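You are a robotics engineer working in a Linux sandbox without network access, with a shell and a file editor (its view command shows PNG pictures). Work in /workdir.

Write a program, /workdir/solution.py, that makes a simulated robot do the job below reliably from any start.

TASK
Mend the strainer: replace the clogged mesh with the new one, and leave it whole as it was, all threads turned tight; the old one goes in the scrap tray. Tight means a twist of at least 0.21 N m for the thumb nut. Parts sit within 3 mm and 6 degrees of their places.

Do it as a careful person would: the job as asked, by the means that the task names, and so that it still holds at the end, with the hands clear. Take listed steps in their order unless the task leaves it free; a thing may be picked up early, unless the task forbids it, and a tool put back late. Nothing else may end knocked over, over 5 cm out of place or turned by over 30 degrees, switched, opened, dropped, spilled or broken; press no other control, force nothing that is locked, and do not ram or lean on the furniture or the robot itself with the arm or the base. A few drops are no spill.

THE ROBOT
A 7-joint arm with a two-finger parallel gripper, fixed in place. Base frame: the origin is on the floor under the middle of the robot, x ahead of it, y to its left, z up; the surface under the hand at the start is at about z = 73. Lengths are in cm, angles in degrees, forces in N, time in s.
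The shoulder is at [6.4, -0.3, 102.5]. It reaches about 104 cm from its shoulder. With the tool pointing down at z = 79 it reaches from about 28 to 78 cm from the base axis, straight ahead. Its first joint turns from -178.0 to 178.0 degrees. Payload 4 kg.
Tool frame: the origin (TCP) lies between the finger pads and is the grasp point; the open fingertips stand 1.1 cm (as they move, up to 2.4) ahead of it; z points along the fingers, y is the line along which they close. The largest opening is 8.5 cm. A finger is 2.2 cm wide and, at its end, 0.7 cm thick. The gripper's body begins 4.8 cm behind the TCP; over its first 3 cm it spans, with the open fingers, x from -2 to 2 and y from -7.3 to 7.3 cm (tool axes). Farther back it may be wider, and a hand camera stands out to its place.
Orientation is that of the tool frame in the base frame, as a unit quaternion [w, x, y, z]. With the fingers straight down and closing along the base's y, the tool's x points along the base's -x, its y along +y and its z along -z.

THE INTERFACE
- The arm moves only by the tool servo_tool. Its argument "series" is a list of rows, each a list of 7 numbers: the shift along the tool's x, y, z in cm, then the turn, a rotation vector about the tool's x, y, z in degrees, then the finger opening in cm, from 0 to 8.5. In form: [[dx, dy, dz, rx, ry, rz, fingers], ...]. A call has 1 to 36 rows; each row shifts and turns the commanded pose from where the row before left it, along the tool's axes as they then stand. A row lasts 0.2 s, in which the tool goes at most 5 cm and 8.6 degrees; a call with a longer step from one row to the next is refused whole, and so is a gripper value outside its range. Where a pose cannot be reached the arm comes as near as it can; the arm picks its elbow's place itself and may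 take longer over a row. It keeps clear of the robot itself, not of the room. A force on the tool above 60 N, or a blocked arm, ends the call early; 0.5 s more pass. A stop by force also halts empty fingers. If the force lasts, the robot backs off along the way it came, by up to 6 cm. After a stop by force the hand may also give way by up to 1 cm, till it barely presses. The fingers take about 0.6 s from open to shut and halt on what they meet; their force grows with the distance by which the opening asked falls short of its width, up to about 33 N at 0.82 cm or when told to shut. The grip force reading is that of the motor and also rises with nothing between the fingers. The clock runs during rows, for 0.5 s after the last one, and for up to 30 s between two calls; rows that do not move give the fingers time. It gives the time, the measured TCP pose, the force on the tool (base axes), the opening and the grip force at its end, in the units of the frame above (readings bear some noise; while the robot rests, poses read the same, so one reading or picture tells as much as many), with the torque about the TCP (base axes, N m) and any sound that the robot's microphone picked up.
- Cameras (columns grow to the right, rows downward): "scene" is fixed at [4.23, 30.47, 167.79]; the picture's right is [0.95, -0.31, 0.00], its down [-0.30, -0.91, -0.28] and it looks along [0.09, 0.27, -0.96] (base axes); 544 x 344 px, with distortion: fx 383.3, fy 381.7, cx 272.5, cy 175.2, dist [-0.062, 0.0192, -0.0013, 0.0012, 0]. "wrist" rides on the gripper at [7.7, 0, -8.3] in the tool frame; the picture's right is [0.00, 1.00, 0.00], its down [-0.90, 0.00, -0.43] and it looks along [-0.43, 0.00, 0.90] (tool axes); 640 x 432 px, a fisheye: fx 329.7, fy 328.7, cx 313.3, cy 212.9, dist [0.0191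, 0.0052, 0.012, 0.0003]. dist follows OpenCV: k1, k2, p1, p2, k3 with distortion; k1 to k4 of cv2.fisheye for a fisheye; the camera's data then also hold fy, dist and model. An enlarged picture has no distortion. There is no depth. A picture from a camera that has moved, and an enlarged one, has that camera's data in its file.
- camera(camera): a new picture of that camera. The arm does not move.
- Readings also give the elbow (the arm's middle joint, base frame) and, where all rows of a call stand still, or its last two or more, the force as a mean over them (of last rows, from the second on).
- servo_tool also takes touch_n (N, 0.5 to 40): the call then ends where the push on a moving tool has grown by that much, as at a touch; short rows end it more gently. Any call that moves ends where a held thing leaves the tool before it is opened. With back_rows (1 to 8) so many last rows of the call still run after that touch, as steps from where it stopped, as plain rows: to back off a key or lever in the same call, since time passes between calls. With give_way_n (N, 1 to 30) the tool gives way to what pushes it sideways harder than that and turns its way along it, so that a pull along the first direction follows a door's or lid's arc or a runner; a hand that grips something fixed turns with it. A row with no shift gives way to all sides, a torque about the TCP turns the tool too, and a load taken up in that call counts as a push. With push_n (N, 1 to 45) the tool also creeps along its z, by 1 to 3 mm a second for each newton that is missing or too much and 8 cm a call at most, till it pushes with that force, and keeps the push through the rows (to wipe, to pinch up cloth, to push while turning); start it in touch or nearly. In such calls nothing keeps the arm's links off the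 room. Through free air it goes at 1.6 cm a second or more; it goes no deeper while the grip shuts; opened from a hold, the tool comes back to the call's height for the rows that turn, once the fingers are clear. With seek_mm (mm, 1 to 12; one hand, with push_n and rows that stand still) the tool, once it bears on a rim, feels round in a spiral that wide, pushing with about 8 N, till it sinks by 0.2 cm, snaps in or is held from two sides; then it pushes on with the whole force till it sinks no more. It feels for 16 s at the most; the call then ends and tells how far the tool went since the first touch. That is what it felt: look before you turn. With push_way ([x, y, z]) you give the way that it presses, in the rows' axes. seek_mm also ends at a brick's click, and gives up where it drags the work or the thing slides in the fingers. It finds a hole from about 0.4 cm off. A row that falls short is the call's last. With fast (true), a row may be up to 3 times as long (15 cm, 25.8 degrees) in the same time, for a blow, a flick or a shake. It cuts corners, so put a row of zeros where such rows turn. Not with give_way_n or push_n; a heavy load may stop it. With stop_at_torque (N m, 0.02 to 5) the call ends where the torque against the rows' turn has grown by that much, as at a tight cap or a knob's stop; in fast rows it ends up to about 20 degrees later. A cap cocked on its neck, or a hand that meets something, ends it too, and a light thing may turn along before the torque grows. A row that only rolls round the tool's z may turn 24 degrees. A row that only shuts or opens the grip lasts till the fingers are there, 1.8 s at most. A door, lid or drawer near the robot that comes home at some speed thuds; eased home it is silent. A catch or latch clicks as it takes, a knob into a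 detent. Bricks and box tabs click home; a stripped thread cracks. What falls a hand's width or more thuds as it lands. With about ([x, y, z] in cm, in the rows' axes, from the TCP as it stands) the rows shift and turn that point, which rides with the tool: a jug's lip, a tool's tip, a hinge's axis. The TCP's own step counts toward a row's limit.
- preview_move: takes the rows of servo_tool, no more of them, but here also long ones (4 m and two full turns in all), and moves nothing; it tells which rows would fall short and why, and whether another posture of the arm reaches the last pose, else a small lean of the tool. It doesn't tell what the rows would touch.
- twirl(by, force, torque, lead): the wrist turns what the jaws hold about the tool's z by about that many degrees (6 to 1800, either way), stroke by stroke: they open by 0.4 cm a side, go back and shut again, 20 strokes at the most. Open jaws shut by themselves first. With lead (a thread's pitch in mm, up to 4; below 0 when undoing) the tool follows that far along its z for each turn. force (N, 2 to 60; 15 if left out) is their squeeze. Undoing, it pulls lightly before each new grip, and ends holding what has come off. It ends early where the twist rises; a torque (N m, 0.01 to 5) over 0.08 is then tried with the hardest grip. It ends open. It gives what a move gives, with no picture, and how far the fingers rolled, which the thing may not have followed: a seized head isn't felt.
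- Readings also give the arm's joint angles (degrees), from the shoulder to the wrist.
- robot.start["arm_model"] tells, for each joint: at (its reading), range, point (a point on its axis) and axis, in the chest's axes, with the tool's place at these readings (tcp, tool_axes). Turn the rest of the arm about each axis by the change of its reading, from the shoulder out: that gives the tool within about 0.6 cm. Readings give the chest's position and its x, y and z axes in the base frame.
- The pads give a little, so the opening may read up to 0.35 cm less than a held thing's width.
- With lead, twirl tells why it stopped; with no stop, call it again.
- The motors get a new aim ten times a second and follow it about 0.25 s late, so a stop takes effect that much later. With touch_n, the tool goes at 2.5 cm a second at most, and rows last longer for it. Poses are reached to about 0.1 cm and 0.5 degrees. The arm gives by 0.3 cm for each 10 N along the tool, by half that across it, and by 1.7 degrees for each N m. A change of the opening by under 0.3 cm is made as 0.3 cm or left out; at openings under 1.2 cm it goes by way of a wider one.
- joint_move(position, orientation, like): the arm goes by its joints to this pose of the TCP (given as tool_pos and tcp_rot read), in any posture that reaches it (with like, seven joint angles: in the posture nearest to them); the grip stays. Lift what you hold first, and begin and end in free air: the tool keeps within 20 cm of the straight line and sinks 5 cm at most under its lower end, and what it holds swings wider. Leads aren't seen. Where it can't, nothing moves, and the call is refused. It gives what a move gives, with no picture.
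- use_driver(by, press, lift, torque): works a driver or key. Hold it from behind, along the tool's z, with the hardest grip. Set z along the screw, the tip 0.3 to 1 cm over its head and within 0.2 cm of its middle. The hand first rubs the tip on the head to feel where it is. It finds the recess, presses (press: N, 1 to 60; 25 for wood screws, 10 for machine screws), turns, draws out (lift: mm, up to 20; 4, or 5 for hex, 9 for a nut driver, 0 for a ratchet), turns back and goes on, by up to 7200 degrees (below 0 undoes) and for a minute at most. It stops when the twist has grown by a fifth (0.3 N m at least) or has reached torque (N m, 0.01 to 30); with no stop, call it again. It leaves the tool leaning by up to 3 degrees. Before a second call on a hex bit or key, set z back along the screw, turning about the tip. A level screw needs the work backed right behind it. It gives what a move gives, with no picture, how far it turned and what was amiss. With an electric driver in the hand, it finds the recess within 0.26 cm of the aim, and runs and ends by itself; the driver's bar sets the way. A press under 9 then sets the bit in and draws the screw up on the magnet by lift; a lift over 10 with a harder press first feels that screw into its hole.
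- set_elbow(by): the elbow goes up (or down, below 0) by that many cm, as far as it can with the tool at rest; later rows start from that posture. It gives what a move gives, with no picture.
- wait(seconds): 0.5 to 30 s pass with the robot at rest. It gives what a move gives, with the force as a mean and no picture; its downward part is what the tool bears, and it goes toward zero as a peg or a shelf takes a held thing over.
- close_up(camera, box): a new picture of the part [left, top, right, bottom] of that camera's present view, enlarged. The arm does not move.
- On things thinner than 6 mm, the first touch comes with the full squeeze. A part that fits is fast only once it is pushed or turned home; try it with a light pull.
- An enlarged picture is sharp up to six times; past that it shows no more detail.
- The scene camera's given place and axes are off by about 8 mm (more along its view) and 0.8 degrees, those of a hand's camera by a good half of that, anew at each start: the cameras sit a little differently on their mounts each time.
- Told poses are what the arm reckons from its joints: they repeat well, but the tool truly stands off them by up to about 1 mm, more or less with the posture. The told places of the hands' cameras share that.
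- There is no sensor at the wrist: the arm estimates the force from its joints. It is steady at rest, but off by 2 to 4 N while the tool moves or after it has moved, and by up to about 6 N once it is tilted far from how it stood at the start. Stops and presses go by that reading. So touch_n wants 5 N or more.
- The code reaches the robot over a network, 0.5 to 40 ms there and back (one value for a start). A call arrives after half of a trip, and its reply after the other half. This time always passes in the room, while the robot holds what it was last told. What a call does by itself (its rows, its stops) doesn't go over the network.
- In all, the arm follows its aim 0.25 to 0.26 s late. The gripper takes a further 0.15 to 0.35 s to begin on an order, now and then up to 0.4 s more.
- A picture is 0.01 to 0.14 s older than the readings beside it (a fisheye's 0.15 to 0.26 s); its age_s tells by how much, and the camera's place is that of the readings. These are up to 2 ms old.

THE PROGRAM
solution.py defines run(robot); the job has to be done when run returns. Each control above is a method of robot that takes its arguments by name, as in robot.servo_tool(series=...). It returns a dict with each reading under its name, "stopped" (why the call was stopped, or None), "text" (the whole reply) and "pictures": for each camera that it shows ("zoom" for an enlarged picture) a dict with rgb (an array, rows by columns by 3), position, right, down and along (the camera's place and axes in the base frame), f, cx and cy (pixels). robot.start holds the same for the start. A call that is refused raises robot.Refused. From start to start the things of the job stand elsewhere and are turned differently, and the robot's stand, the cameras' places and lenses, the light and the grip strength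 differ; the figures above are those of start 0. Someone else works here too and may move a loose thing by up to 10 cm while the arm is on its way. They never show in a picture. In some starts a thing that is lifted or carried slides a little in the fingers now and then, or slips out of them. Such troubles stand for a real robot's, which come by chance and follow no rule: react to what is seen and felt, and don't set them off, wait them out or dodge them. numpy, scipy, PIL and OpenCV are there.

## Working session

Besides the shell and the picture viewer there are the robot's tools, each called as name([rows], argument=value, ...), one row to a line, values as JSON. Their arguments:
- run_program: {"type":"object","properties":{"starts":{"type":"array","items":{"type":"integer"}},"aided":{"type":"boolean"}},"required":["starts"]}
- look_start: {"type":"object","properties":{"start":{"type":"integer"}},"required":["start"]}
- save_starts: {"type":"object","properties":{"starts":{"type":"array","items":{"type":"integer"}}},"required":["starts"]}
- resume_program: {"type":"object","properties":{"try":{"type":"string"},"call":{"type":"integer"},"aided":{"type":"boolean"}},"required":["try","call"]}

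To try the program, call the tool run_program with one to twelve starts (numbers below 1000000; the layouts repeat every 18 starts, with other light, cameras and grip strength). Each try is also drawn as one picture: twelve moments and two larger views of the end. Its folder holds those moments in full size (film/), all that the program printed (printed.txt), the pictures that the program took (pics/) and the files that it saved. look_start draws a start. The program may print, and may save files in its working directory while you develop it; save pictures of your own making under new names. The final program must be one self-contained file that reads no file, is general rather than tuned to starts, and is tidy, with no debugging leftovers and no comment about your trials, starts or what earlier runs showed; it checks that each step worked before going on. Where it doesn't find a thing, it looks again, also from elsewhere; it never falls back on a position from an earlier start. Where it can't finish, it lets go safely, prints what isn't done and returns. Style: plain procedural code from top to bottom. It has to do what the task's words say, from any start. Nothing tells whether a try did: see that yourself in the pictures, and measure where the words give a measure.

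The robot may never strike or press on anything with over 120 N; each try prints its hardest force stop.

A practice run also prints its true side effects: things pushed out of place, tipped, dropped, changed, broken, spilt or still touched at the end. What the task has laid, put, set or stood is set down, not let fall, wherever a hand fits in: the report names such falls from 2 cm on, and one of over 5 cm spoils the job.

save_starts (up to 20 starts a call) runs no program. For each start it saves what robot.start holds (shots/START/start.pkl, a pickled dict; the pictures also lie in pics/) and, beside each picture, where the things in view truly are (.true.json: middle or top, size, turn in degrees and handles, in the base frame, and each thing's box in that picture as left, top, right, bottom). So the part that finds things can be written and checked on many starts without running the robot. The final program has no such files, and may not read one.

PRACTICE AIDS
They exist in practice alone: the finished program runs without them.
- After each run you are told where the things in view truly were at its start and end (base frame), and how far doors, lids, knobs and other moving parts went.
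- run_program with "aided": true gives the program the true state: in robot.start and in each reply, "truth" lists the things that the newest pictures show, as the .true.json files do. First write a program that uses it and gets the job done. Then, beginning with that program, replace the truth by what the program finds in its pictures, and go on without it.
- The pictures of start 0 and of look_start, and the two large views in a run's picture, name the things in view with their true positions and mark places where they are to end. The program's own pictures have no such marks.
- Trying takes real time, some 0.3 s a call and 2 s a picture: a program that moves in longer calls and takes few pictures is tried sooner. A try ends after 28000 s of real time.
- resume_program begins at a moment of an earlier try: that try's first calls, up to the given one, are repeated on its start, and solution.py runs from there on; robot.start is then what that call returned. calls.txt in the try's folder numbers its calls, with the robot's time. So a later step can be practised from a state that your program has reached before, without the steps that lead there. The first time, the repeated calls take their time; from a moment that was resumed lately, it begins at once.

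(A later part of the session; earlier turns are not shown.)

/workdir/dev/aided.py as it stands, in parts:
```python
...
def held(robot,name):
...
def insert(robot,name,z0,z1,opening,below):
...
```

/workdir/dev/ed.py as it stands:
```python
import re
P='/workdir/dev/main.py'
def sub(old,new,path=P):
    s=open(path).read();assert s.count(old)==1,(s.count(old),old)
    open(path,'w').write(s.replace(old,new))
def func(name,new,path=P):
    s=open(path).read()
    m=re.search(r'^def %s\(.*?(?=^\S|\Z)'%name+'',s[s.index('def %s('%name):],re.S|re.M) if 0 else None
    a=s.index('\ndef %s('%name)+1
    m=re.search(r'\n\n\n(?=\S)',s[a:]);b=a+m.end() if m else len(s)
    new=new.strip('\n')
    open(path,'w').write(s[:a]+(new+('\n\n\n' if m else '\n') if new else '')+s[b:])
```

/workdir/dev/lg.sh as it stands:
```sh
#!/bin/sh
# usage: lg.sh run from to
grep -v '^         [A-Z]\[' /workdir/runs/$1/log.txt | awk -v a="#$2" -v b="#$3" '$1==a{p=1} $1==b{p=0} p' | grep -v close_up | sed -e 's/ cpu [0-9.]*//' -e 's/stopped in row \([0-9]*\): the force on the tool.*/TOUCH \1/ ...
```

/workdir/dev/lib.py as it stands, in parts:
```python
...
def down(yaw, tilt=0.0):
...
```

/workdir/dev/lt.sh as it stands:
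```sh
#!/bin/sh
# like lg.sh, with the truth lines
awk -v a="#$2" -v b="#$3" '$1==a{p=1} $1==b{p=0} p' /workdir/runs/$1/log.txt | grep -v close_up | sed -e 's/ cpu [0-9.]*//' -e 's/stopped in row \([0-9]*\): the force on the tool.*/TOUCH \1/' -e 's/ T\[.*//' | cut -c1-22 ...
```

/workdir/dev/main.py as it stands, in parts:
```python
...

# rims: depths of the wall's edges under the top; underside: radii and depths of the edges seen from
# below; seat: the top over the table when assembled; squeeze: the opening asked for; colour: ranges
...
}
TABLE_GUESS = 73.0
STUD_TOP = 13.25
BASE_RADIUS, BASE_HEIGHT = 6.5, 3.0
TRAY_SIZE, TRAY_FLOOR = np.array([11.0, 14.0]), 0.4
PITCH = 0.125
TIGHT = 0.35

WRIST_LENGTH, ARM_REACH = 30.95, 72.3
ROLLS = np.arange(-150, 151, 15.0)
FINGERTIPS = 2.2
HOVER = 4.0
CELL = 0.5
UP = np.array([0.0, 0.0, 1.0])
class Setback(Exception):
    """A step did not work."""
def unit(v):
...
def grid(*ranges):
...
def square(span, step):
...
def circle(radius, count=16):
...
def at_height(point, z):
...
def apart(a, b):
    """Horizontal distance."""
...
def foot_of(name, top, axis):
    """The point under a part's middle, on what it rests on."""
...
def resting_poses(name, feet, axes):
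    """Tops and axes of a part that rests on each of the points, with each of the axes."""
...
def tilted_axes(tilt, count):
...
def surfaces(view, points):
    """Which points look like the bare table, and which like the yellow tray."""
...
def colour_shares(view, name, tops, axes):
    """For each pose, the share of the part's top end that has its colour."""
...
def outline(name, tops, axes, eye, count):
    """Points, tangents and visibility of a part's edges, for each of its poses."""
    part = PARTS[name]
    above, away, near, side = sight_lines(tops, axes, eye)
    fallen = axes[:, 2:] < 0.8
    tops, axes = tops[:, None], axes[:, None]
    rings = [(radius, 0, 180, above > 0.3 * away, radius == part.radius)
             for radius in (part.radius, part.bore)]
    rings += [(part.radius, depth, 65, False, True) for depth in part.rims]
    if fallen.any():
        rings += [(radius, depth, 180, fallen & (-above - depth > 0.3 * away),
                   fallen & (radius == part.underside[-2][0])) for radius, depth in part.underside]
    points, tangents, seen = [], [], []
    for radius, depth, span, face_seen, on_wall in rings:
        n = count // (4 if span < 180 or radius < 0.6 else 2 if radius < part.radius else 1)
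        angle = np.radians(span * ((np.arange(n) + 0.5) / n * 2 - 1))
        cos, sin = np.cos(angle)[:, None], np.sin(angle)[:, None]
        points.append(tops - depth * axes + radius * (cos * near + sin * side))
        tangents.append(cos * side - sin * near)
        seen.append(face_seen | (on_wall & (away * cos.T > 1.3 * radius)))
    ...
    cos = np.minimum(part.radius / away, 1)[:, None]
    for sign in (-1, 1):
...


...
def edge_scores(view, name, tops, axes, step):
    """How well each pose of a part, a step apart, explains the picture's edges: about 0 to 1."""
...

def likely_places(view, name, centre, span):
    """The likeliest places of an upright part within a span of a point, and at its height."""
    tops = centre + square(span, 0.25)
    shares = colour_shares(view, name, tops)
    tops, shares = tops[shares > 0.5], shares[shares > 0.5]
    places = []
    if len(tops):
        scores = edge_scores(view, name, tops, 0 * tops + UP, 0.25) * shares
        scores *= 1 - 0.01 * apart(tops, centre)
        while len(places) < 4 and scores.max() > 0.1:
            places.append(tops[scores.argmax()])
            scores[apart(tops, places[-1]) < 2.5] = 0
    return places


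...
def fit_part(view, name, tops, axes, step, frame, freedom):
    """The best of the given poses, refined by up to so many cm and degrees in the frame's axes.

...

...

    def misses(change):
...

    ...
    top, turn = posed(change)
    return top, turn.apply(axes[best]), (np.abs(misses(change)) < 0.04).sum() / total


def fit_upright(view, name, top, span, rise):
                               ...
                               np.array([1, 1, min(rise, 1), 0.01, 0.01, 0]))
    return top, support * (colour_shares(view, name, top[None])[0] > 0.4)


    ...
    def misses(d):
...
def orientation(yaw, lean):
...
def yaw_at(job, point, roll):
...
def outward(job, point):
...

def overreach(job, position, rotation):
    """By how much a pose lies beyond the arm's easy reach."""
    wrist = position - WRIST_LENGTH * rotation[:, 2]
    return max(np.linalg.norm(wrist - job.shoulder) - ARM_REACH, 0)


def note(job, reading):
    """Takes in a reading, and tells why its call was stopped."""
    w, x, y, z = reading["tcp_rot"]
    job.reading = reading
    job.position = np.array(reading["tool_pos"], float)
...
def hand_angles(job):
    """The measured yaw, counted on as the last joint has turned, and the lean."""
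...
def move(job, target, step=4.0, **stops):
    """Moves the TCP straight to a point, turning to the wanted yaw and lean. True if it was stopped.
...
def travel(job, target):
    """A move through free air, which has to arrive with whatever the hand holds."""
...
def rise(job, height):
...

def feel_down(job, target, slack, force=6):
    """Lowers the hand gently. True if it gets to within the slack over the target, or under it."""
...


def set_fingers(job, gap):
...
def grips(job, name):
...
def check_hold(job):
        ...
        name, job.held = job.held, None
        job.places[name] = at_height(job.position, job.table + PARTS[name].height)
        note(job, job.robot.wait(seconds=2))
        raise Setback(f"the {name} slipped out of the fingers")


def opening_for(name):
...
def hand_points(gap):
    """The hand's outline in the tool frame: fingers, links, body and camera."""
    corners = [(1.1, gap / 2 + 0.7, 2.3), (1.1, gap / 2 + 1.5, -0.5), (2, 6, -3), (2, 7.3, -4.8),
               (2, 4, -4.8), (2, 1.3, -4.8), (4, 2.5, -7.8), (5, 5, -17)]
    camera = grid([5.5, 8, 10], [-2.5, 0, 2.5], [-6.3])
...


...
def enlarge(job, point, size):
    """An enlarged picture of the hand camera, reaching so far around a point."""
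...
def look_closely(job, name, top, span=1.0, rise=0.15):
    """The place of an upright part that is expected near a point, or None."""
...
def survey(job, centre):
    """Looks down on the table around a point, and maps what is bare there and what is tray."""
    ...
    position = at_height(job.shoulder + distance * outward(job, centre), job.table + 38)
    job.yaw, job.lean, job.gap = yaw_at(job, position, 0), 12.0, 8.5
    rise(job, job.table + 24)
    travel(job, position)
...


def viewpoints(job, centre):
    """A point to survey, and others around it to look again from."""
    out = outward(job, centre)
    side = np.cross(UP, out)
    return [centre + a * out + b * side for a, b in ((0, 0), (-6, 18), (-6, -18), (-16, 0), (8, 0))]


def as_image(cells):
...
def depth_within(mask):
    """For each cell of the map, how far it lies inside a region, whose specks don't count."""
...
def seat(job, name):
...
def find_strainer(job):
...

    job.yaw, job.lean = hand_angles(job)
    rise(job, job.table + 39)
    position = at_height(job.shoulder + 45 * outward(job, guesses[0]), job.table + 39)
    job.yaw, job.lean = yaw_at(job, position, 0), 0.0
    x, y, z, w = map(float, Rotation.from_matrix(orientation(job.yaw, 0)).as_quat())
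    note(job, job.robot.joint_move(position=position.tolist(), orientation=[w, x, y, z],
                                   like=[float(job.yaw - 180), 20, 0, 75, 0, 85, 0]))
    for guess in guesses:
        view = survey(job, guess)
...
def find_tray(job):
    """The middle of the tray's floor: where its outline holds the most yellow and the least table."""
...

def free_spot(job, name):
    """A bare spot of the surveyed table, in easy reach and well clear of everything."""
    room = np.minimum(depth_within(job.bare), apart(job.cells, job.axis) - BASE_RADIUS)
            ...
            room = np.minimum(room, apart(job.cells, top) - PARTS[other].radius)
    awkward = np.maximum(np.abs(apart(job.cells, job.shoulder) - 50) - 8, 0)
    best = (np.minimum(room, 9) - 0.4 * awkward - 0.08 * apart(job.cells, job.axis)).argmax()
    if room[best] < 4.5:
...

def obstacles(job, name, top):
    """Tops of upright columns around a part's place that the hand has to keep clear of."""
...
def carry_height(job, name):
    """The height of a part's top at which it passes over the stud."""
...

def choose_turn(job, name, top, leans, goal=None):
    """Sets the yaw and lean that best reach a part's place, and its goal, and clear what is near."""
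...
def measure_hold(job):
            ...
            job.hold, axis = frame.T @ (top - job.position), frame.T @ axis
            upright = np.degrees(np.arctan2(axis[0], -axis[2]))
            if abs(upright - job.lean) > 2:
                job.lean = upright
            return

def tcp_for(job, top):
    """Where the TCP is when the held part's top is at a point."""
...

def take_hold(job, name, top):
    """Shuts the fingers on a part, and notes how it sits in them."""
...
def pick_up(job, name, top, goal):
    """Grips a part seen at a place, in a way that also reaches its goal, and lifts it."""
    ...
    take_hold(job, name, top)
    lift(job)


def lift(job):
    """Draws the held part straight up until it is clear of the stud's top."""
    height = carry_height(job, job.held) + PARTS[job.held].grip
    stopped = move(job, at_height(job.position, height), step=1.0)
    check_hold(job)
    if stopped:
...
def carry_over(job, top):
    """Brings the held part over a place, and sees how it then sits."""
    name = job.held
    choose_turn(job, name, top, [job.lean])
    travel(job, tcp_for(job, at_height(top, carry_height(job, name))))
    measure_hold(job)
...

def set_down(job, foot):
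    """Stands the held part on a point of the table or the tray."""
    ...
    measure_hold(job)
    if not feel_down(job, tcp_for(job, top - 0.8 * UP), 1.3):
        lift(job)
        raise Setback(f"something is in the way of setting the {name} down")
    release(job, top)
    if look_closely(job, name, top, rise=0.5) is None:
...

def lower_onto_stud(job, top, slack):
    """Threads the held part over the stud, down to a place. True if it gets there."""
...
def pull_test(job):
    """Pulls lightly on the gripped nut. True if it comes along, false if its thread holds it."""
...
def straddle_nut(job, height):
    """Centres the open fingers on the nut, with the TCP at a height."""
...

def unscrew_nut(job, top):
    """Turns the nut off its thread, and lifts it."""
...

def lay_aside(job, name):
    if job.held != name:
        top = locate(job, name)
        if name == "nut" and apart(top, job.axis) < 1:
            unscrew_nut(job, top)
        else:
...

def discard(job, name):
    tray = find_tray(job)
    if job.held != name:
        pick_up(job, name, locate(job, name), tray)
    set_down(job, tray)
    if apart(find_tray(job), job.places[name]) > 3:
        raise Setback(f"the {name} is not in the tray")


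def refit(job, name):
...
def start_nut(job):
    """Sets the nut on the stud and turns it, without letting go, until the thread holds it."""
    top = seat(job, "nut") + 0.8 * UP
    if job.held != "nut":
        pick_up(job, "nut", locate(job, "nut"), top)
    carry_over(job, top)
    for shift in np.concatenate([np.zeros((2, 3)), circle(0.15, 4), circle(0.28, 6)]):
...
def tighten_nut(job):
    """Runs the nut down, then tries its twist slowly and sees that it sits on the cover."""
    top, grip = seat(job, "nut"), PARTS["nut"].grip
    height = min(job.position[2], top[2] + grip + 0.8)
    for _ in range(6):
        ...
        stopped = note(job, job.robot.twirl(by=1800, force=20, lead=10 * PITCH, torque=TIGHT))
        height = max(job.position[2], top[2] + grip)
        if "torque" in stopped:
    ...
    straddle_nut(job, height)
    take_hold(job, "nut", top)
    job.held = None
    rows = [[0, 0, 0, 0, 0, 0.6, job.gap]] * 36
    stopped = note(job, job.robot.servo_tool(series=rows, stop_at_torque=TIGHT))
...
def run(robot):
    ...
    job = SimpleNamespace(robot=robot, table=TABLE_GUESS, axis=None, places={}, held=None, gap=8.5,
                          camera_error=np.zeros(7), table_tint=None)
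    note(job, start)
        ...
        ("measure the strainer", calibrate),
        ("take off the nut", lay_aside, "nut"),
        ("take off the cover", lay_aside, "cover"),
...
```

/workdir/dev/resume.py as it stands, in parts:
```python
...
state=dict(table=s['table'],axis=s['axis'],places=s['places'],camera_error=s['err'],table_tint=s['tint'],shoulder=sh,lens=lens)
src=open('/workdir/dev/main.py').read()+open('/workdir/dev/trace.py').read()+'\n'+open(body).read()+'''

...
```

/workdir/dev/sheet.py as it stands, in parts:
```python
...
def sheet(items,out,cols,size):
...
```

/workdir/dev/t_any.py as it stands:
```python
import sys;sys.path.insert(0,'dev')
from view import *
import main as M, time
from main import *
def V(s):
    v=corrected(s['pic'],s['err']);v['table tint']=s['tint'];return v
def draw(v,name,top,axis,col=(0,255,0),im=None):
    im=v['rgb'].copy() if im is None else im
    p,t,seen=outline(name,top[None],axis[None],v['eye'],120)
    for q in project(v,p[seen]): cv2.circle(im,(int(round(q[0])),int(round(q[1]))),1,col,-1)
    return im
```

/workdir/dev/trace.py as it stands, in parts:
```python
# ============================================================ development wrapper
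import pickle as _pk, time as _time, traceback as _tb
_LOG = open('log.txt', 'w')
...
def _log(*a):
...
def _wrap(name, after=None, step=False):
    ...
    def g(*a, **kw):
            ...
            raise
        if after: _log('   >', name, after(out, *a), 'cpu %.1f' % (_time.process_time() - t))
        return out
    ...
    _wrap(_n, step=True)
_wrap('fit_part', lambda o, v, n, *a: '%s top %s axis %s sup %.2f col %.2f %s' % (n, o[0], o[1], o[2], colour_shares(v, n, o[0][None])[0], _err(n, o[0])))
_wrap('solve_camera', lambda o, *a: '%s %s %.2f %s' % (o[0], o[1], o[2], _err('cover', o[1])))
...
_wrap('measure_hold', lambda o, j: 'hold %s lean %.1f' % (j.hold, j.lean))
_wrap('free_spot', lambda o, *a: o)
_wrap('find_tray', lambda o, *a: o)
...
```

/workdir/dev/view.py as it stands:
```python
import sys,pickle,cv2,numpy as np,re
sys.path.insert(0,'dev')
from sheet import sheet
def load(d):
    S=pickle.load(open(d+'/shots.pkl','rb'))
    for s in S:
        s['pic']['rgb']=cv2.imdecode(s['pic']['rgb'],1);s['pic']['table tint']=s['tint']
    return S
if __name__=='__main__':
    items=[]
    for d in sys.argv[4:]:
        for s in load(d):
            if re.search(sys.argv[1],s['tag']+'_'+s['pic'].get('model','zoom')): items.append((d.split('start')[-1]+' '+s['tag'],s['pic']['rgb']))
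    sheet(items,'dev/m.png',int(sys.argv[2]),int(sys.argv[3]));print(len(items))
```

View /workdir/dev/m.png

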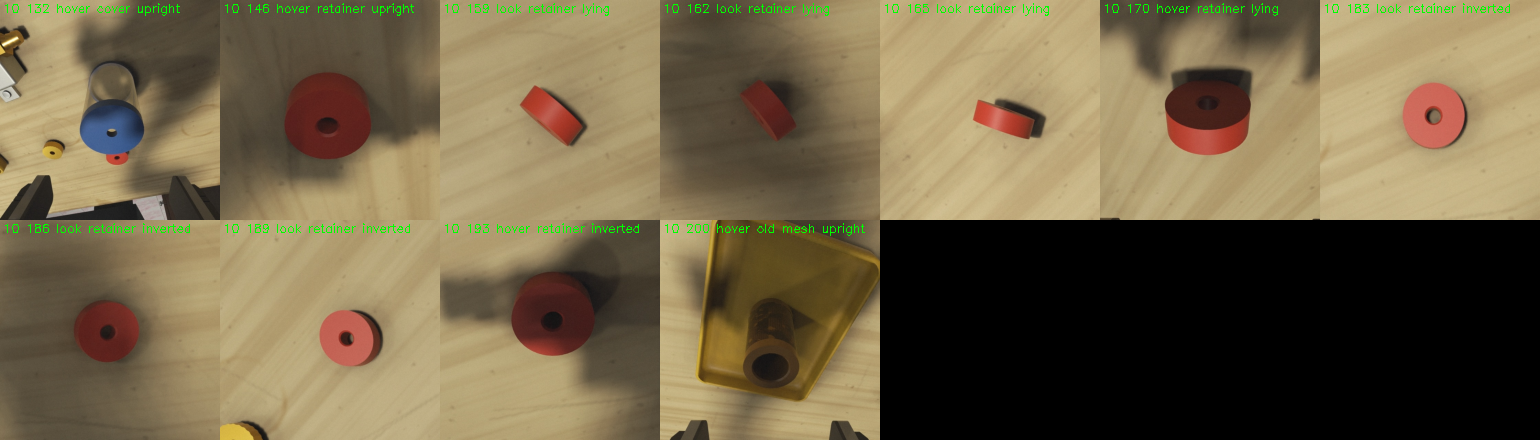

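```bash
cd /workdir; dev/lt.sh 014_start10 133 142; dev/lt.sh 014_start10 201 210; python - <<'E'
import sys;sys.path.insert(0,'dev')
from view import *
S={int(s['tag'].split()[0]):s for s in load('runs/014_start10')}
it=[]
for k in (146,193,170):
    im=S[k]['pic']['rgb'];it.append((str(k),(255*(im[130:510,130:510]/255)**.5).astype(np.uint8)))
it.append(('last',S[max(S)]['pic']['rgb']))
sheet(it,'dev/m.png',4,390)
E
```

```text
  #133 servo {'n': 3} t 430.8 [59.23, -19.98, 85.11] F [-3.7, -1.2, -1.1] tz -0.19 gap 7.83 0.1 q7 3.1  
  #134 servo {'touch_n': 7, 'n': 26} t 436.5 [59.24, -19.95, 82.05] F [-0.6, -0.9, 0.2] tz 0.02 gap 7.83 0.1 q7 3.9  
  #135 servo {'n': 2} t 438.3 [59.24, -19.92, 82.06] F [-2.2, -1.5, 0.1] tz -0.11 gap 5.57 34.7 q7 3.8  
         N[51.7,-7.0,73.8]/165.0/0 C[58.8,-19.7,77.7]/-104.0/0 R[46.7,-16.6,73.7]/-150.0/0 O[58.3,8.5,76.5]/-74.0/0 M[74.1,-9.7,76.1]/-147.0/0
  #136 servo {'n': 6} t 440.0 [59.23, -19.91, 90.97] F [-3.8, 0.2, -1.9] tz -0.11 gap 5.57 34.9 q7 2.7  
         N[51.7,-7.0,73.8]/165.0/0 C[58.8,-19.7,86.6]/-105.0/0 R[46.7,-16.6,73.7]/-150.0/0 O[58.3,8.5,76.5]/-74.0/0 M[74.1,-9.7,76.1]/-147.0/0
   > free_spot [ 47.57 -30.05  72.99]
  #137 servo {'n': 19} t 444.4 [47.57, -30.12, 91.03] F [-1.5, -4.7, -2.4] tz 0.45 gap 5.57 34.8 q7 -59.7  
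         N[51.7,-7.0,73.8]/165.0/0 C[48.7,-34.3,90.5]/-166.0/90 R[46.7,-16.6,73.7]/-150.0/0 O[58.3,8.5,76.5]/-74.0/0 M[74.1,-9.7,76.1]/-147.0/0
  #138 servo {'n': 5} t 445.7 [47.56, -30.09, 85.34] F [-1.3, -2.5, 1.2] tz 0.44 gap 4.52 0.0 q7 -63.7 stopped in row 5: the held thing left the tool; the commanded pose is now t {'heard': 'thud'}
         N[51.7,-7.0,73.8]/165.0/0 C[48.9,-34.4,75.9]/-167.0/89 R[46.7,-16.6,73.7]/-150.0/0 O[58.3,8.5,76.5]/-74.0/0 M[74.1,-9.7,76.1]/-147.0/0
  #139 wait {'seconds': 2} t 448.2 [47.57, -30.07, 85.34] F [-0.8, -4.3, -0.3] tz 0.33 gap 0.0 25.7 q7 -63.6  
         N[51.7,-7.0,73.8]/165.0/0 C[49.0,-34.7,75.8]/-167.0/90 R[46.7,-16.6,73.7]/-150.0/0 O[58.3,8.5,76.5]/-74.0/0 M[74.1,-9.7,76.1]/-147.0/0
  #140 servo {'n': 4} t 449.5 [47.54, -30.15, 92.02] F [-0.4, -5.8, -3.2] tz 0.19 gap 0.0 25.6 q7 -57.9  
  #141 servo {'n': 16} t 454.1 [47.57, -30.09, 96.97] F [-1.8, -2.4, 0.7] tz 0.0 gap 8.53 0.1 q7 8.2  
  #201 servo {'n': 4} t 555.1 [58.65, 8.54, 82.3] F [-1.3, -0.8, 2.0] tz -0.18 gap 6.03 0.0 q7 6.3  
  #202 servo {'touch_n': 7, 'n': 25} t 560.6 [58.71, 8.48, 79.34] F [-2.8, -2.5, 1.2] tz -0.09 gap 6.03 0.0 q7 6.8  
  #203 servo {'n': 2} t 562.1 [58.7, 8.48, 79.34] F [-3.1, -2.6, 1.1] tz -0.07 gap 3.51 20.3 q7 6.8  
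  #204 servo {'n': 7} t 564.0 [58.68, 8.57, 91.02] F [-1.7, -2.9, -1.7] tz -0.15 gap 3.51 20.8 q7 6.2  
         N[51.7,-7.0,73.8]/165.0/0 C[49.0,-34.7,75.8]/-167.0/90 R[50.8,-18.6,73.7]/-16.0/180 O[58.3,8.6,88.2]/-74.0/0 M[74.1,-9.7,76.1]/-147.0/0
   > free_spot [ 61.57 -21.55  72.99]
  #205 servo {'n': 20} t 568.7 [61.52, -21.57, 91.02] F [-2.2, -3.6, 0.5] tz 0.72 gap 3.19 0.6 q7 -47.2 stopped in row 20: the held thing left the tool; the commanded pose is now  {'heard': 'thud'}
         N[51.7,-7.0,73.8]/165.0/0 C[49.0,-34.7,75.8]/-167.0/90 R[50.8,-18.6,73.7]/-16.0/180 O[64.0,-25.2,75.2]/-141.0/86 M[74.1,-9.7,76.1]/-147.0/0
  #206 wait {'seconds': 2} t 571.2 [61.52, -21.59, 91.01] F [-2.2, -3.6, 0.4] tz 0.72 gap 3.16 0.0 q7 -47.2  
         N[51.7,-7.0,73.8]/165.0/0 C[49.0,-34.7,75.8]/-167.0/90 R[50.8,-18.6,73.7]/-16.0/180 O[64.0,-25.1,74.8]/-146.0/90 M[74.1,-9.7,76.1]/-147.0/0
  #207 servo {'n': 3} t 572.3 [61.5, -21.56, 92.02] F [-3.0, -4.7, -0.6] tz 0.53 gap 3.16 0.0 q7 -46.2  
  #208 servo {'n': 15} t 575.8 [61.46, -21.59, 96.98] F [-2.4, -0.6, -0.7] tz -0.02 gap 8.53 0.1 q7 14.6  
  #209 servo {'n': 8} t 577.9 [57.21, -5.86, 111.0] F [-2.6, -1.8, 0.0] tz 0.1 gap 8.53 0.0 q7 -2.5  
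```

View /workdir/dev/m.png

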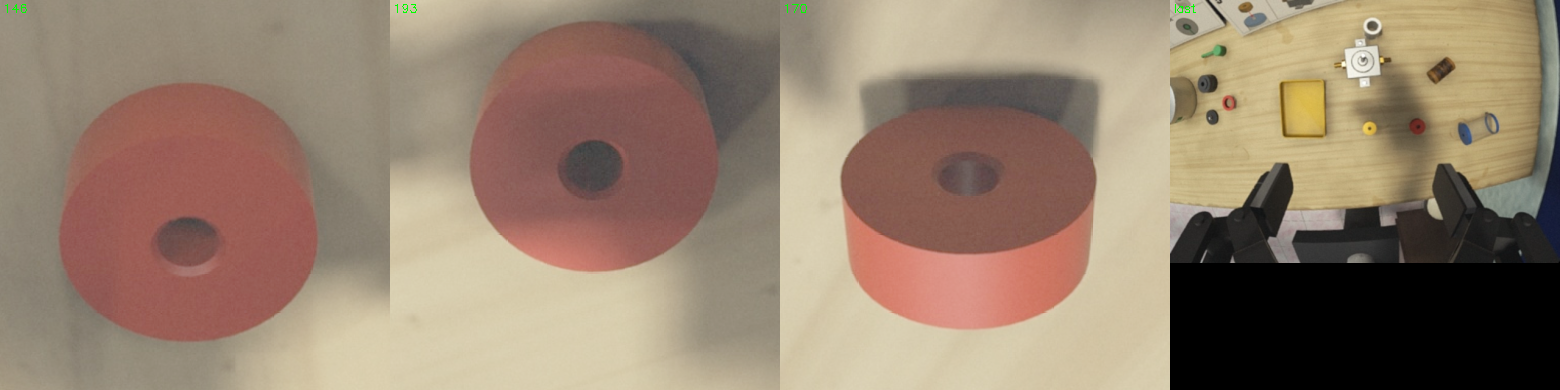

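```bash
cd /workdir; python - <<'E'
import sys;sys.path.insert(0,'dev')
from ed import *
s=open(P).read()
a=s.index('# rims: depths');b=s.index('TABLE_GUESS = ')
s=s[:a]+'''# rims: depths of the wall's edges under the top; underside, where it differs from the top: depth of
# the wall's end, radius of the foot and of its bore; seat: the top over the table when assembled;
# squeeze: the opening asked for; colour: ranges of redness and blueness, counted from the table's.
Part = namedtuple("Part", "radius bore height rims underside seat squeeze colour")
PARTS = {
    "nut": Part(1.57, 0.42, 1.6, (1.12,), (1.12, 0.98, 0.5), 13.95, 0.0, (-0.4, 0.4, -3.0, 0.45)),
    "cover": Part(2.8, 0.47, 9.35, (0.95,), (9.35, 2.8, 2.4), 12.35, 0.0, (-3.0, 0.0, 0.35, 3.0)),
    "retainer": Part(1.9, 0.54, 1.4, (1.4,), None, 11.4, 0.0, (0.18, 3.0, -0.3, 0.6)),
    "old mesh": Part(1.8, 1.22, 6.2, (0.7, 6.2), None, 10.0, 3.2, (-0.03, 0.4, -3.0, 0.15)),
    "new mesh": Part(1.8, 1.22, 6.2, (0.7, 6.2), None, 10.0, 3.2, (-0.3, 0.03, 0.1, 0.5)),
}
'''+s[b:]
open(P,'w').write(s)
sub('''PITCH = 0.125
''','''PITCH = 0.125
NUT_GRIP = 1.05
''')
sub('''WRIST_LENGTH, ARM_REACH = 30.95, 72.3
ROLLS = np.arange(-150, 151, 15.0)
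''','''UPPER_ARM, FOREARM, WRIST_LENGTH, ARM_REACH = 42.1, 31.4, 30.95, 72.3
ROLLS = np.arange(-150, 151, 15.0)
LEAST_LEAN, MOST_LEAN = -20.0, 70.0
''')
sub('''    if fallen.any():
        rings += [(radius, depth, 180, fallen & (-above - depth > 0.3 * away),
                   fallen & (radius == part.underside[-2][0])) for radius, depth in part.underside]
''','''    if part.underside and fallen.any():
        wall, foot, bore = part.underside
        below = -above - part.height > 0.3 * away
        rings += [(part.radius, wall, 180, below, False), (bore, part.height, 180, below, False),
                  (foot, part.height, 65, False, fallen)]
''')
sub('''    shares = colour_shares(view, name, tops)
    tops, shares = tops[shares > 0.5], shares[shares > 0.5]
    places = []
    if len(tops):
        scores = edge_scores(view, name, tops, 0 * tops + UP, 0.25) * shares
        scores *= 1 - 0.01 * apart(tops, centre)
        while len(places) < 4 and scores.max() > 0.1:
            places.append(tops[scores.argmax()])
            scores[apart(tops, places[-1]) < 2.5] = 0
    return places
''','''    return [top for top, _ in likely_poses(view, name, tops, 0 * tops + UP, 0.25, centre)]
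''')
sub('''def likely_places(view''','''def likely_poses(view, name, tops, axes, step, centre):
    """A few of the given poses that look most like the part; those near a centre count more."""
    shares = colour_shares(view, name, tops, axes)
    tops, axes, shares = tops[shares > 0.5], axes[shares > 0.5], shares[shares > 0.5]
    poses = []
    if len(tops):
        scores = edge_scores(view, name, tops, axes, step) * shares
        scores *= 1 - 0.01 * apart(tops, centre)
        feet = foot_of(name, tops, axes)
        while len(poses) < 5 and scores.max() > 0.1:
            best = scores.argmax()
            poses.append((tops[best], axes[best]))
            scores[apart(feet, feet[best]) < 2.5] = 0
    return poses


def likely_places(view''')
sub('''    return top, turn.apply(axes[best]), (np.abs(misses(change)) < 0.04).sum() / total
''','''    axis = turn.apply(axes[best])
    return top, axis, (np.abs(misses(change)) < 0.04).sum() / total
''')
sub('''    return top, support * (colour_shares(view, name, top[None])[0] > 0.4)
''','''    return top, support * (colour_shares(view, name, top[None], UP[None])[0] > 0.4)


def fit_resting(view, name, foot, axes):
    """A part that rests near a point, with about one of the given axes."""
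    tops, axes = resting_poses(name, foot + square(1.5, 0.3), axes)
    best = edge_scores(view, name, tops, axes, 0.3).argmax()
    foot, sight = foot_of(name, tops[best], axes[best]), unit(tops[best] - view["eye"])
    feet = np.concatenate([foot + depth * sight + square(0.36, 0.12) for depth in (-1, 0, 1)])
    turns = Rotation.from_rotvec(np.outer([-6, -3, 0, 3, 6], UP), degrees=True)
    top, axis, support = fit_part(view, name, *resting_poses(name, feet, turns.apply(axes[best])),
                                  0.12, np.eye(3), np.array([1, 1, 1, 4, 4, 8]))
    return top, axis, support * (colour_shares(view, name, top[None], axis[None])[0] > 0.4)


def fit_any_way(view, name, foot):
    """A part near a point, whether it stands, lies, leans or is upside down."""
    leaning = np.concatenate([tilted_axes(tilt, 18) for tilt in (15, 30, 45, 60, 75)])
    fits = [fit_resting(view, name, foot, axes) for axes in (UP[None], tilted_axes(90, 36))]
    slanted = [fit_resting(view, name, foot, leaning)]
    if PARTS[name].underside:
        fits += [fit_resting(view, name, foot, -axis[None]) for _, axis, _ in fits]
        slanted.append(fit_resting(view, name, foot, -leaning))
    fits += [(top, axis, support - 0.08) for top, axis, support in slanted]
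    return max(fits, key=lambda fit: fit[2])
''')

func('overreach','''
def overreach(job, position, rotation):
    """By how much a pose lies beyond the arm's easy reach, or bends the wrist too far."""
    wrist = position - WRIST_LENGTH * rotation[:, 2] - job.shoulder
    span = np.linalg.norm(wrist)
    cos = np.clip((FOREARM**2 + span**2 - UPPER_ARM**2) / (2 * FOREARM * span), -1, 1)
    forearm = cos * wrist / span + np.sqrt(1 - cos**2) * unit(wrist * wrist[2] / span**2 - UP)
    bend = np.degrees(np.arccos(np.clip(forearm @ rotation[:, 2], -1, 1)))
    return max(span - ARM_REACH, 26 - span, (bend - 110) / 4, 0)
''')
sub('''def feel_down(job''','''def sink(job, target):
    """Brings the hand over a point, and down to it slowly."""
    travel(job, at_height(target, max(target[2], job.table + 20)))
    if move(job, target + 0.5 * UP, step=0.5, touch_n=12):
        rise(job, job.table + 20)
        raise Setback("something is in the hand's way")
    travel(job, target)


def straighten_arm(job, point):
    """Brings the arm into its plain posture, with the hand high and toward a point."""
    rise(job, job.table + 39)
    position = at_height(job.shoulder + 45 * outward(job, point), job.table + 39)
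    job.yaw, job.lean = yaw_at(job, position, 0), 0.0
    x, y, z, w = map(float, Rotation.from_matrix(orientation(job.yaw, 0)).as_quat())
    note(job, job.robot.joint_move(position=position.tolist(), orientation=[w, x, y, z],
                                   like=[float(job.yaw - 180), 20, 0, 75, 0, 85, 0]))


def feel_down(job''')
sub('''    rise(job, job.table + 39)
    position = at_height(job.shoulder + 45 * outward(job, guesses[0]), job.table + 39)
    job.yaw, job.lean = yaw_at(job, position, 0), 0.0
    x, y, z, w = map(float, Rotation.from_matrix(orientation(job.yaw, 0)).as_quat())
    note(job, job.robot.joint_move(position=position.tolist(), orientation=[w, x, y, z],
                                   like=[float(job.yaw - 180), 20, 0, 75, 0, 85, 0]))
    for guess''','''    straighten_arm(job, guesses[0])
    for guess''')
sub('''        job.places[name] = at_height(job.position, job.table + PARTS[name].height)
''','''        job.places.pop(name, None)
        job.fallen.add(name)
''')
sub('''(4, 2.5, -7.8), (5, 5, -17)]''','''(4, 2.5, -7.8), (5, 5, -17), (5, 5, -25), (5, 5, -34)]''')
sub('''fingers, links, body and camera''','''fingers, links, body, wrist and camera''')
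func('viewpoints','''
def viewpoints(job, centre):
    """A point to survey, and others around it to look again from."""
    out = outward(job, centre)
    shifts = (0, 0), (-16, 0), (-8, 22), (-8, -22), (8, 0), (-24, 40), (-24, -40)
    return [centre + a * out + b * np.cross(UP, out) for a, b in shifts]
''')
func('locate','''
def is_taken(job, name, place):
    """Whether another loose part is known to stand at a place."""
    return any(other != name and apart(top, place) < 2 < apart(top, job.axis)
               for other, top in job.places.items())


def levelled(job, name, top, axis):
    """A pose just seen, moved along the line of sight where that rests it on the table or its seat."""
    sight = top - job.position - job.rotation @ job.lens["position"]
    for level in (job.table, seat(job, name)[2] - PARTS[name].height):
        error = foot_of(name, top, axis)[2] - level
        if abs(error) < 0.6:
            return top - sight * error / sight[2], axis
    return top, axis


def look_at_fallen(job, name, foot, axis=None):
    """The top, axis and support of a part that rests near a point, with a given axis or any."""
    part = PARTS[name]
    view = enlarge(job, foot + part.radius * UP, part.height / 2 + part.radius + 2)
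    if axis is None:
        return fit_any_way(view, name, foot)
    return fit_resting(view, name, foot, axis[None])


def likely_feet(job, view, name):
    """Where a fallen part may be: on the stud, or among what the survey shows on and off the table."""
    part = PARTS[name]
    near_things = depth_within(job.bare) < 0.4 * part.height + 0.7
    on_table = depth_within(~job.bare & ~job.yellow) < 5
    feet = [at_height(job.axis, job.table + BASE_HEIGHT) + square(4, CELL),
            job.cells[near_things & on_table & (apart(job.cells, job.shoulder) < 85)] - UP]
    feet += [top + square(2.5, CELL) for other, top in job.places.items() if other != name]
    axes = np.r_[[UP, -UP], tilted_axes(90, 16 + 2 * int(part.height))]
    poses = likely_poses(view, name, *resting_poses(name, np.concatenate(feet), axes), CELL, job.axis)
    on_stud = [seat(job, name) + (lift - part.height) * UP for lift in (0, 2)]
    return on_stud + [foot_of(name, *pose) for pose in poses]


def search(job, name):
    """Looks all over the table for a part in any pose, and at the best find again from its side."""
    finds = []
    for centre in viewpoints(job, job.axis):
        view = survey(job, centre)
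        for foot in likely_feet(job, view, name):
            top, axis, support = look_at_fallen(job, name, foot)
            foot = foot_of(name, top, axis)
            if support > 0.5 and not (is_taken(job, name, foot) and foot[2] < job.table + 1):
                finds.append((support - 0.004 * apart(foot, job.axis), foot))
        if any(merit > 0.62 for merit, _ in finds):
            break
    for _, foot in sorted(finds, key=lambda find: -find[0])[:3]:
        side = np.cross(UP, outward(job, foot))
        survey(job, foot + np.copysign(15, side @ (job.axis - foot)) * side)
        top, axis, support = look_at_fallen(job, name, foot)
        if support > 0.5:
            return levelled(job, name, top, axis)
    raise Setback(f"the {name} was not found")


def locate(job, name):
    """The top and axis of a part. It is looked for where it was left, near there, then anywhere."""
    if name not in job.fallen:
        view = survey(job, job.axis)
        known = [job.places[name]] if name in job.places else []
        standing = at_height(job.places.get(name, job.axis), job.table + PARTS[name].height)
        for place in known + likely_places(view, name, standing, 14 if known else 40):
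            top = None if is_taken(job, name, place) else look_closely(job, name, place, rise=0.5)
            if top is not None:
                job.places[name] = top
                return top, UP
    job.places.pop(name, None)
    job.fallen.add(name)
    return search(job, name)
''')
sub('''def free_spot(job, name):
    """A bare spot of the surveyed table, in easy reach and well clear of everything."""''','''def free_spot(job, name, nearest=42):
    """A bare spot of the surveyed table, well clear of everything, and not too near or far."""''')
sub('''    awkward = np.maximum(np.abs(apart(job.cells, job.shoulder) - 50) - 8, 0)
''','''    distance = apart(job.cells, job.shoulder)
    awkward = np.abs(distance - np.clip(distance, nearest, 58))
''')
func('obstacles','''
def obstacles(job, name, point):
    """Tops of upright columns around a part's place that the hand has to keep clear of."""
    # What is neither table nor tray is taken to be the higher the wider it is.
    heights = np.clip(2.5 * depth_within(~job.bare & ~job.yellow) - 5, 2.5, 30)
    distance = apart(job.cells, point)
    near = (depth_within(~job.bare) > 0) & (distance > PARTS[name].radius + 1.5) & (distance < 36)
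    columns = [np.c_[job.cells[near, :2], job.table + heights[near]][::3],
               at_height(job.axis, job.table + BASE_HEIGHT) + circle(BASE_RADIUS, 32)]
    if apart(job.axis, point) > 2:
        columns.append(at_height(job.axis, job.table + STUD_TOP) + circle(0.4))
    columns += [place + circle(PARTS[other].radius) for other, place in job.places.items()
                if other != name and apart(place, point) > 2]
    return np.concatenate(columns)
''')
func('choose_turn','''
def choose_turn(job, name, point, rolls, leans, goal=None):
    """Sets the yaw and lean that best pinch a point, clear what is near it and also reach a goal.

    The first of the leans is preferred."""
    columns, hand = obstacles(job, name, point), hand_points(opening_for(name))

    def too_far(place, roll, lean):
        rotation = orientation(yaw_at(job, place, roll), lean)
        return max(overreach(job, at_height(place, height) - 1.5 * rotation[:, 2], rotation)
                   for height in (place[2], carry_height(job, name) - 1))

    def merit(roll, lean):
        points = point + (hand - [0, 0, 1.5]) @ orientation(yaw_at(job, point, roll), lean).T
        gaps = points[:, None] - columns
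        gaps[..., 2] = np.maximum(gaps[..., 2], 0)
        clearances = np.minimum(np.linalg.norm(gaps, axis=-1).min(1), 2.5)
        return (clearances.min() + clearances.mean() - 3 * too_far(point, roll, lean)
                - 0.02 * abs(lean - leans[0]) - 0.001 * abs(roll))

    at_goal = {lean: 0 if goal is None else min(too_far(goal, roll, lean) for roll in ROLLS)
               for lean in leans}
    roll, job.lean = max(grid(rolls, leans), key=lambda turn: merit(*turn) - 3 * at_goal[turn[1]])
    job.yaw = yaw_at(job, point, roll)
''')
sub('''            upright = np.degrees(np.arctan2(axis[0], -axis[2]))
            if abs(upright - job.lean) > 2:
                job.lean = upright
''','''            upright = np.degrees(np.arctan2(axis[0], -axis[2]))
            if abs(upright - job.lean) > 2:
                job.lean = job.upright = upright
''')
func('take_hold','''
def pinch_point(name, top, axis):
    """Where a part is pinched: on its axis, near the top or, if it is upside down, the bottom."""
    height = PARTS[name].height
    depth = min(1.5, height / 2)
    return top - axis * (depth if axis[2] > -0.7 else height - depth)


def grip_position(job, name, top, axis):
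    """Where the TCP takes a part, with the fingertips clear of what it rests on."""
    pinch, lean = pinch_point(name, top, axis), np.radians(job.lean)
    lowest = foot_of(name, top, axis)[2] + 0.25 + 2.35 * np.cos(lean) + 1.1 * abs(np.sin(lean))
    back = max(1.3, (lowest - pinch[2]) / np.cos(lean))
    return pinch - back * orientation(job.yaw, job.lean)[:, 2]


def note_hold(job, name, top, axis):
    """Notes where the part's top is in the hand, and the lean at which it would be upright."""
    job.held, job.hold = name, job.rotation.T @ (top - job.position) * [1, 0, 1]
    job.hang = job.position[2] - foot_of(name, top, axis)[2]
    x, _, z = job.rotation.T @ axis
    job.upright = (np.degrees(np.arctan2(x, -z)) + 90) % 360 - 90


def shut_on(job, name):
    set_fingers(job, PARTS[name].squeeze)
    if not grips(job, name):
        set_fingers(job, opening_for(name))
        raise Setback(f"the fingers did not close on the {name}")


def grasp(job, name, top, axis):
    """Lowers the open hand onto a part, grips it and lifts it."""
    position = grip_position(job, name, top, axis)
    travel(job, position + 3 * UP)
    if not feel_down(job, position, 0.35, force=7):
        raise Setback(f"something is in the way of gripping the {name}")
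    shut_on(job, name)
    note_hold(job, name, top, axis)
    lift(job)


def leans_for(name):
    """The leans at which an upright part is held."""
    return [0.0] if name == "nut" else [0.0, 12.0, 24.0, 36.0, -15.0]
''')
func('pick_up','''
def pick_up_standing(job, name, top, goal):
    """Takes a part that was seen upright, in a way that also reaches its goal."""
    choose_turn(job, name, pinch_point(name, top, UP), ROLLS, leans_for(name), goal)
    job.gap = opening_for(name)
    sink(job, top + HOVER * UP)
    top = look_closely(job, name, top, span=1.2, rise=1.0 if name in job.fallen else 0.5)
    if top is None:
        raise Setback(f"the {name} is no longer where it was seen")
    job.fallen.discard(name)
    job.places[name], _ = levelled(job, name, top, UP)
    grasp(job, name, job.places[name], UP)


def pick_up_fallen(job, name, top, axis):
    """Takes a part across its axis, with its top toward the camera, so that leaning rights it."""
    if not PARTS[name].underside and (axis + 3 * axis[2] * outward(job, top)) @ outward(job, top) < 0:
        top, axis = top - PARTS[name].height * axis, -axis
    heading = np.degrees(np.arctan2(axis[1], axis[0]))
    roll = np.clip((heading - yaw_at(job, top, 0)) % 360 - 180, -165, 165)
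    choose_turn(job, name, pinch_point(name, top, axis), [roll] if axis[2] > -0.95 else ROLLS,
                [LEAST_LEAN, -10.0, 5.0, 20.0, 35.0])
    job.gap = opening_for(name)
    sink(job, grip_position(job, name, top, axis) + 7 * UP)
    top, axis, support = look_at_fallen(job, name, foot_of(name, top, axis), axis)
    if support < 0.45:
        raise Setback(f"the {name} is no longer where it was seen")
    grasp(job, name, *levelled(job, name, top, axis))
''')
sub('''    height = carry_height(job, job.held) + PARTS[job.held].grip
    stopped = move(job, at_height(job.position, height), step=1.0)
''','''    stopped = move(job, at_height(job.position, job.table + STUD_TOP + 1.5 + job.hang), step=1.0)
''')
sub('''    choose_turn(job, name, top, [job.lean])
''','''    choose_turn(job, name, pinch_point(name, top, UP), ROLLS, [job.upright])
''')
sub('''def lower_onto_stud(job''','''def turn_and_lay(job):
    """Sets the held part down in the open, turned toward upright as far as the hand can lean."""
    name, gripped = job.held, job.lean
    foot = free_spot(job, name, nearest=52)
    lean = next(job.upright - tilt for tilt in (0, 90, 180, 270)
                if job.upright - tilt < MOST_LEAN + 12)
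    choose_turn(job, name, foot + 2 * UP, ROLLS[np.abs(ROLLS) < 50],
                [np.clip(lean, LEAST_LEAN, MOST_LEAN)])
    lean, job.lean = job.lean, gripped
    move(job, at_height(foot, job.position[2]), step=2.5)
    check_hold(job)
    job.lean = lean
    axis = orientation(job.yaw, lean - job.upright) @ -UP
    top = foot - foot_of(name, 0, axis)
    travel(job, tcp_for(job, top + 4 * UP))
    if not feel_down(job, tcp_for(job, top - UP), 2.8, force=7):
        lift(job)
        raise Setback(f"something is in the way of setting the {name} down")
    job.held = None
    job.fallen.add(name)
    set_fingers(job, opening_for(name))
    straighten_arm(job, foot)


def fetch(job, name, goal):
    """Gets a part into the hand, upright. A fallen one is first stood up, in as many turns as it takes."""
    for _ in range(7):
        if job.held != name:
            top, axis = locate(job, name)
            if axis[2] < 0.97:
                pick_up_fallen(job, name, top, axis)
            elif name == "nut" and apart(top, job.axis) < 0.8:
                unscrew_nut(job)
            else:
                pick_up_standing(job, name, top, goal)
        if min(leans_for(name)) - 6 < job.upright < max(leans_for(name)) + 6:
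            return
        turn_and_lay(job)
    raise Setback(f"the {name} could not be stood up")


def lower_onto_stud(job''')
func('unscrew_nut','''
def unscrew_nut(job):
    """Turns the nut off its thread, and lifts it."""
    job.yaw, job.lean = yaw_at(job, job.axis, 0), 0.0
    travel(job, seat(job, "nut") + (HOVER + 1) * UP)
    height = lowest = seat(job, "nut")[2] + NUT_GRIP
    for _ in range(6):
        straddle_nut(job, height)
        stopped = note(job, job.robot.twirl(by=-800, force=25, lead=-10 * PITCH))
        job.yaw = hand_angles(job)[0]
        if "come off" not in stopped:
            height = min(job.position[2], lowest + 0.8)
            straddle_nut(job, height)
        shut_on(job, "nut")
        note_hold(job, "nut", job.position - NUT_GRIP * UP, UP)
        if pull_test(job):
            return lift(job)
        job.held = None
    raise Setback("the nut does not come off")
''')
func('lay_aside','''
def lay_aside(job, name):
    fetch(job, name, None)
    set_down(job, free_spot(job, name))
''')
func('discard','''
def discard(job, name):
    tray = job.tray if job.held == name else find_tray(job)
    job.tray = tray
    fetch(job, name, tray)
    set_down(job, tray)
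    if apart(find_tray(job), job.places[name]) > 3:
        raise Setback(f"the {name} is not in the tray")
''')
sub('''    if job.held != name:
        pick_up(job, name, locate(job, name), top)
    carry_over(job, top)
    if not lower''','''    fetch(job, name, top)
    carry_over(job, top)
    if not lower''')
sub('''    if job.held != "nut":
        pick_up(job, "nut", locate(job, "nut"), top)
''','''    fetch(job, "nut", top)
''')
sub('''    top, grip = seat(job, "nut"), PARTS["nut"].grip
    height = min(job.position[2], top[2] + grip + 0.8)''','''    top = seat(job, "nut")
    height = min(job.position[2], top[2] + NUT_GRIP + 0.8)''')
sub("top[2] + grip)","top[2] + NUT_GRIP)")
sub('''    take_hold(job, "nut", top)
    job.held = None
''','''    shut_on(job, "nut")
''')
sub('''            lift(job)
            set_down(job, free_spot(job, job.held))
''','''            lift(job)
            turn_and_lay(job)
''')
sub('''                          camera_error=np.zeros(7), table_tint=None)''','''                          fallen=set(), camera_error=np.zeros(7), table_tint=None)''')
sub('''        ("take off the nut", lay''','''        ("find the new mesh", locate, "new mesh"),
        ("take off the nut", lay''')
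T='/workdir/dev/trace.py'
sub("colour_shares(v, n, o[0][None])[0]","colour_shares(v, n, o[0][None], o[1][None])[0]",T)
sub("_wrap('free_spot',","""_wrap('look_at_fallen', lambda o, j, n, *a: '%s foot %s axis %s sup %.2f' % (n, foot_of(n, o[0], o[1]), o[1], o[2]))
_wrap('likely_feet', lambda o, j, v, n: '%s %s' % (n, [p.round(1).tolist() for p in o[2:]]))
_wrap('note_hold', lambda o, j, *a: 'hold %s upright %.0f' % (j.hold, j.upright))
_wrap('turn_and_lay', lambda o, *a: '')
_wrap('free_spot',""",T)
sub("""        if after: _log(""","""        if after and not (name == 'fit_part' and sys._getframe(1).f_code.co_name == 'fit_resting'): _log(""",T)
sub("import pickle as _pk,","import sys, pickle as _pk,",T)
E
grep -n "\.grip\|take_hold\|pick_up(" dev/main.py; python -c "import sys;sys.path.insert(0,'dev');import main"
```

```text
(no output)
```

```bash
cd /workdir; python - <<'E'
import sys;sys.path.insert(0,'dev')
from ed import *
sub('''    if not PARTS[name].underside and (axis + 3 * axis[2] * outward(job, top)) @ outward(job, top) < 0:
''','''    if not PARTS[name].underside and axis[2] < 0.15 and axis @ outward(job, top) < 0:
''')
sub('''    tray = job.tray if job.held == name else find_tray(job)
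    job.tray = tray
''','''    tray = find_tray(job)
''')
sub('''    job.yaw, job.lean, job.gap = yaw_at(job, position, 0), 12.0, 8.5
''','''    job.yaw, job.lean = yaw_at(job, position, 0), 12.0
    job.gap = job.gap if job.held else 8.5
''')
sub('''    job.fallen.discard(name)
    job.places[name], _ = levelled''','''    job.places[name], _ = levelled''')
sub('''    job.places[name] = top
    set_fingers(job, opening_for(name))
''','''    job.places[name] = top
    job.fallen.discard(name)
    set_fingers(job, opening_for(name))
''')
sub('''    if not feel_down(job, tcp_for(job, top - 0.8 * UP), 1.3):
        lift(job)
        raise Setback(f"something is in the way of setting the {name} down")
''','''    touch_down(job, top, 0.5)
''')
sub('''    if not feel_down(job, tcp_for(job, top - UP), 2.8, force=7):
        lift(job)
        raise Setback(f"something is in the way of setting the {name} down")
''','''    touch_down(job, top, 1.8)
''')
sub('''def set_down(job''','''def touch_down(job, top, slack):
    """Lowers the held part until it or the fingers touch, which has to be within a slack of its place."""
    if not feel_down(job, tcp_for(job, top - UP), 1 + slack, force=6.5):
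        lift(job)
        survey(job, job.axis)
        raise Setback(f"something is in the way of setting the {job.held} down")


def set_down(job''')
E
cat > dev/t_fall.py <<'E'
import sys;sys.path.insert(0,'dev')
from t_any import *
from types import SimpleNamespace
np.set_printoptions(precision=2,suppress=True,linewidth=200)
def J(s,v):
    j=SimpleNamespace(table=s['table'],axis=s['axis'],places=dict(s['places']),shoulder=s.get('shoulder',np.array([6,0,102.5])))
    d=np.linalg.norm((s['p']-j.shoulder)[:2]);j.cells=at_height(j.shoulder+(d+10)*outward(j,s['p']),j.table+1)+square(45,CELL)
    j.bare,j.yellow=surfaces(v,j.cells);return j
def cand(run,calls,name,true):
    for s in load('runs/'+run):
        k=int(s['tag'].split()[0])
        if k in calls:
            v=V(s);j=J(s,v);j.places.pop(name,None);t=time.time()
            F=likely_feet(j,v,name)[2:]
            print(run,k,name,[round(float(apart(f,np.array([*true,0]))),1) for f in F],'%.1fs'%(time.time()-t))
if __name__=='__main__':
    cand('012_start16',(63,71,79,87,95),'nut',(34.8,13.8))
    cand('012_start4',(82,86,91,95,99),'cover',(16.5,43.1))
    cand('013_start10',(179,182,185,188),'nut',(47,-31.5))
    cand('013_start10',(204,207,210,213),'nut',(52.2,-7.2))
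    cand('014_start10',(158,161,164,167),'retainer',(59.9,-22.3))
    cand('014_start10',(142,210),'cover',(49,-34.7))
    cand('014_start10',(210,),'old mesh',(64,-25.1))
E
python dev/t_fall.py
```

```text
012_start16 63 nut [31.8, 46.8, 27.5, 9.5, 42.2] 2.4s
012_start16 71 nut [32.7, 33.3, 37.2, 26.4, 27.8] 2.8s
012_start16 79 nut [37.1, 28.1, 45.0, 32.4, 1.6] 2.9s
012_start16 87 nut [32.4, 29.3, 29.8, 40.4, 27.6] 2.2s
012_start16 95 nut [30.9, 47.5, 38.3, 36.8, 50.0] 2.1s
012_start4 82 cover [35.9, 0.8] 0.8s
012_start4 86 cover [58.2, 0.3, 62.3, 8.4, 59.4] 0.7s
012_start4 91 cover [0.3, 43.8, 2.2, 5.7, 2.4] 0.8s
012_start4 95 cover [0.4, 8.3] 0.6s
012_start4 99 cover [57.0, 35.7, 43.8, 47.9, 58.6] 0.5s
013_start10 179 nut [39.2, 46.9, 37.3, 34.5, 39.6] 2.6s
013_start10 182 nut [36.6, 13.6, 45.0, 43.0, 33.0] 3.0s
013_start10 185 nut [43.8, 36.2, 35.0, 29.6, 35.2] 2.2s
013_start10 188 nut [36.0, 43.2, 31.9, 41.1, 30.4] 2.4s
013_start10 204 nut [0.2, 19.2, 16.1, 16.2, 11.6] 2.5s
013_start10 207 nut [24.1, 16.8, 0.2, 21.7, 17.9] 2.7s
013_start10 210 nut [0.1, 18.2, 21.8, 15.7, 15.0] 3.2s
013_start10 213 nut [23.1, 0.1, 18.4, 15.4, 16.4] 2.6s
014_start10 158 retainer [0.5] 0.3s
014_start10 161 retainer [0.7, 51.3] 0.2s
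014_start10 164 retainer [0.6] 0.2s
014_start10 167 retainer [0.3, 51.7] 0.2s
014_start10 210 cover [0.7, 8.3, 2.0, 64.5, 58.7] 1.2s
014_start10 210 old mesh [0.4, 21.9, 29.7, 35.2, 31.5] 3.7s
```

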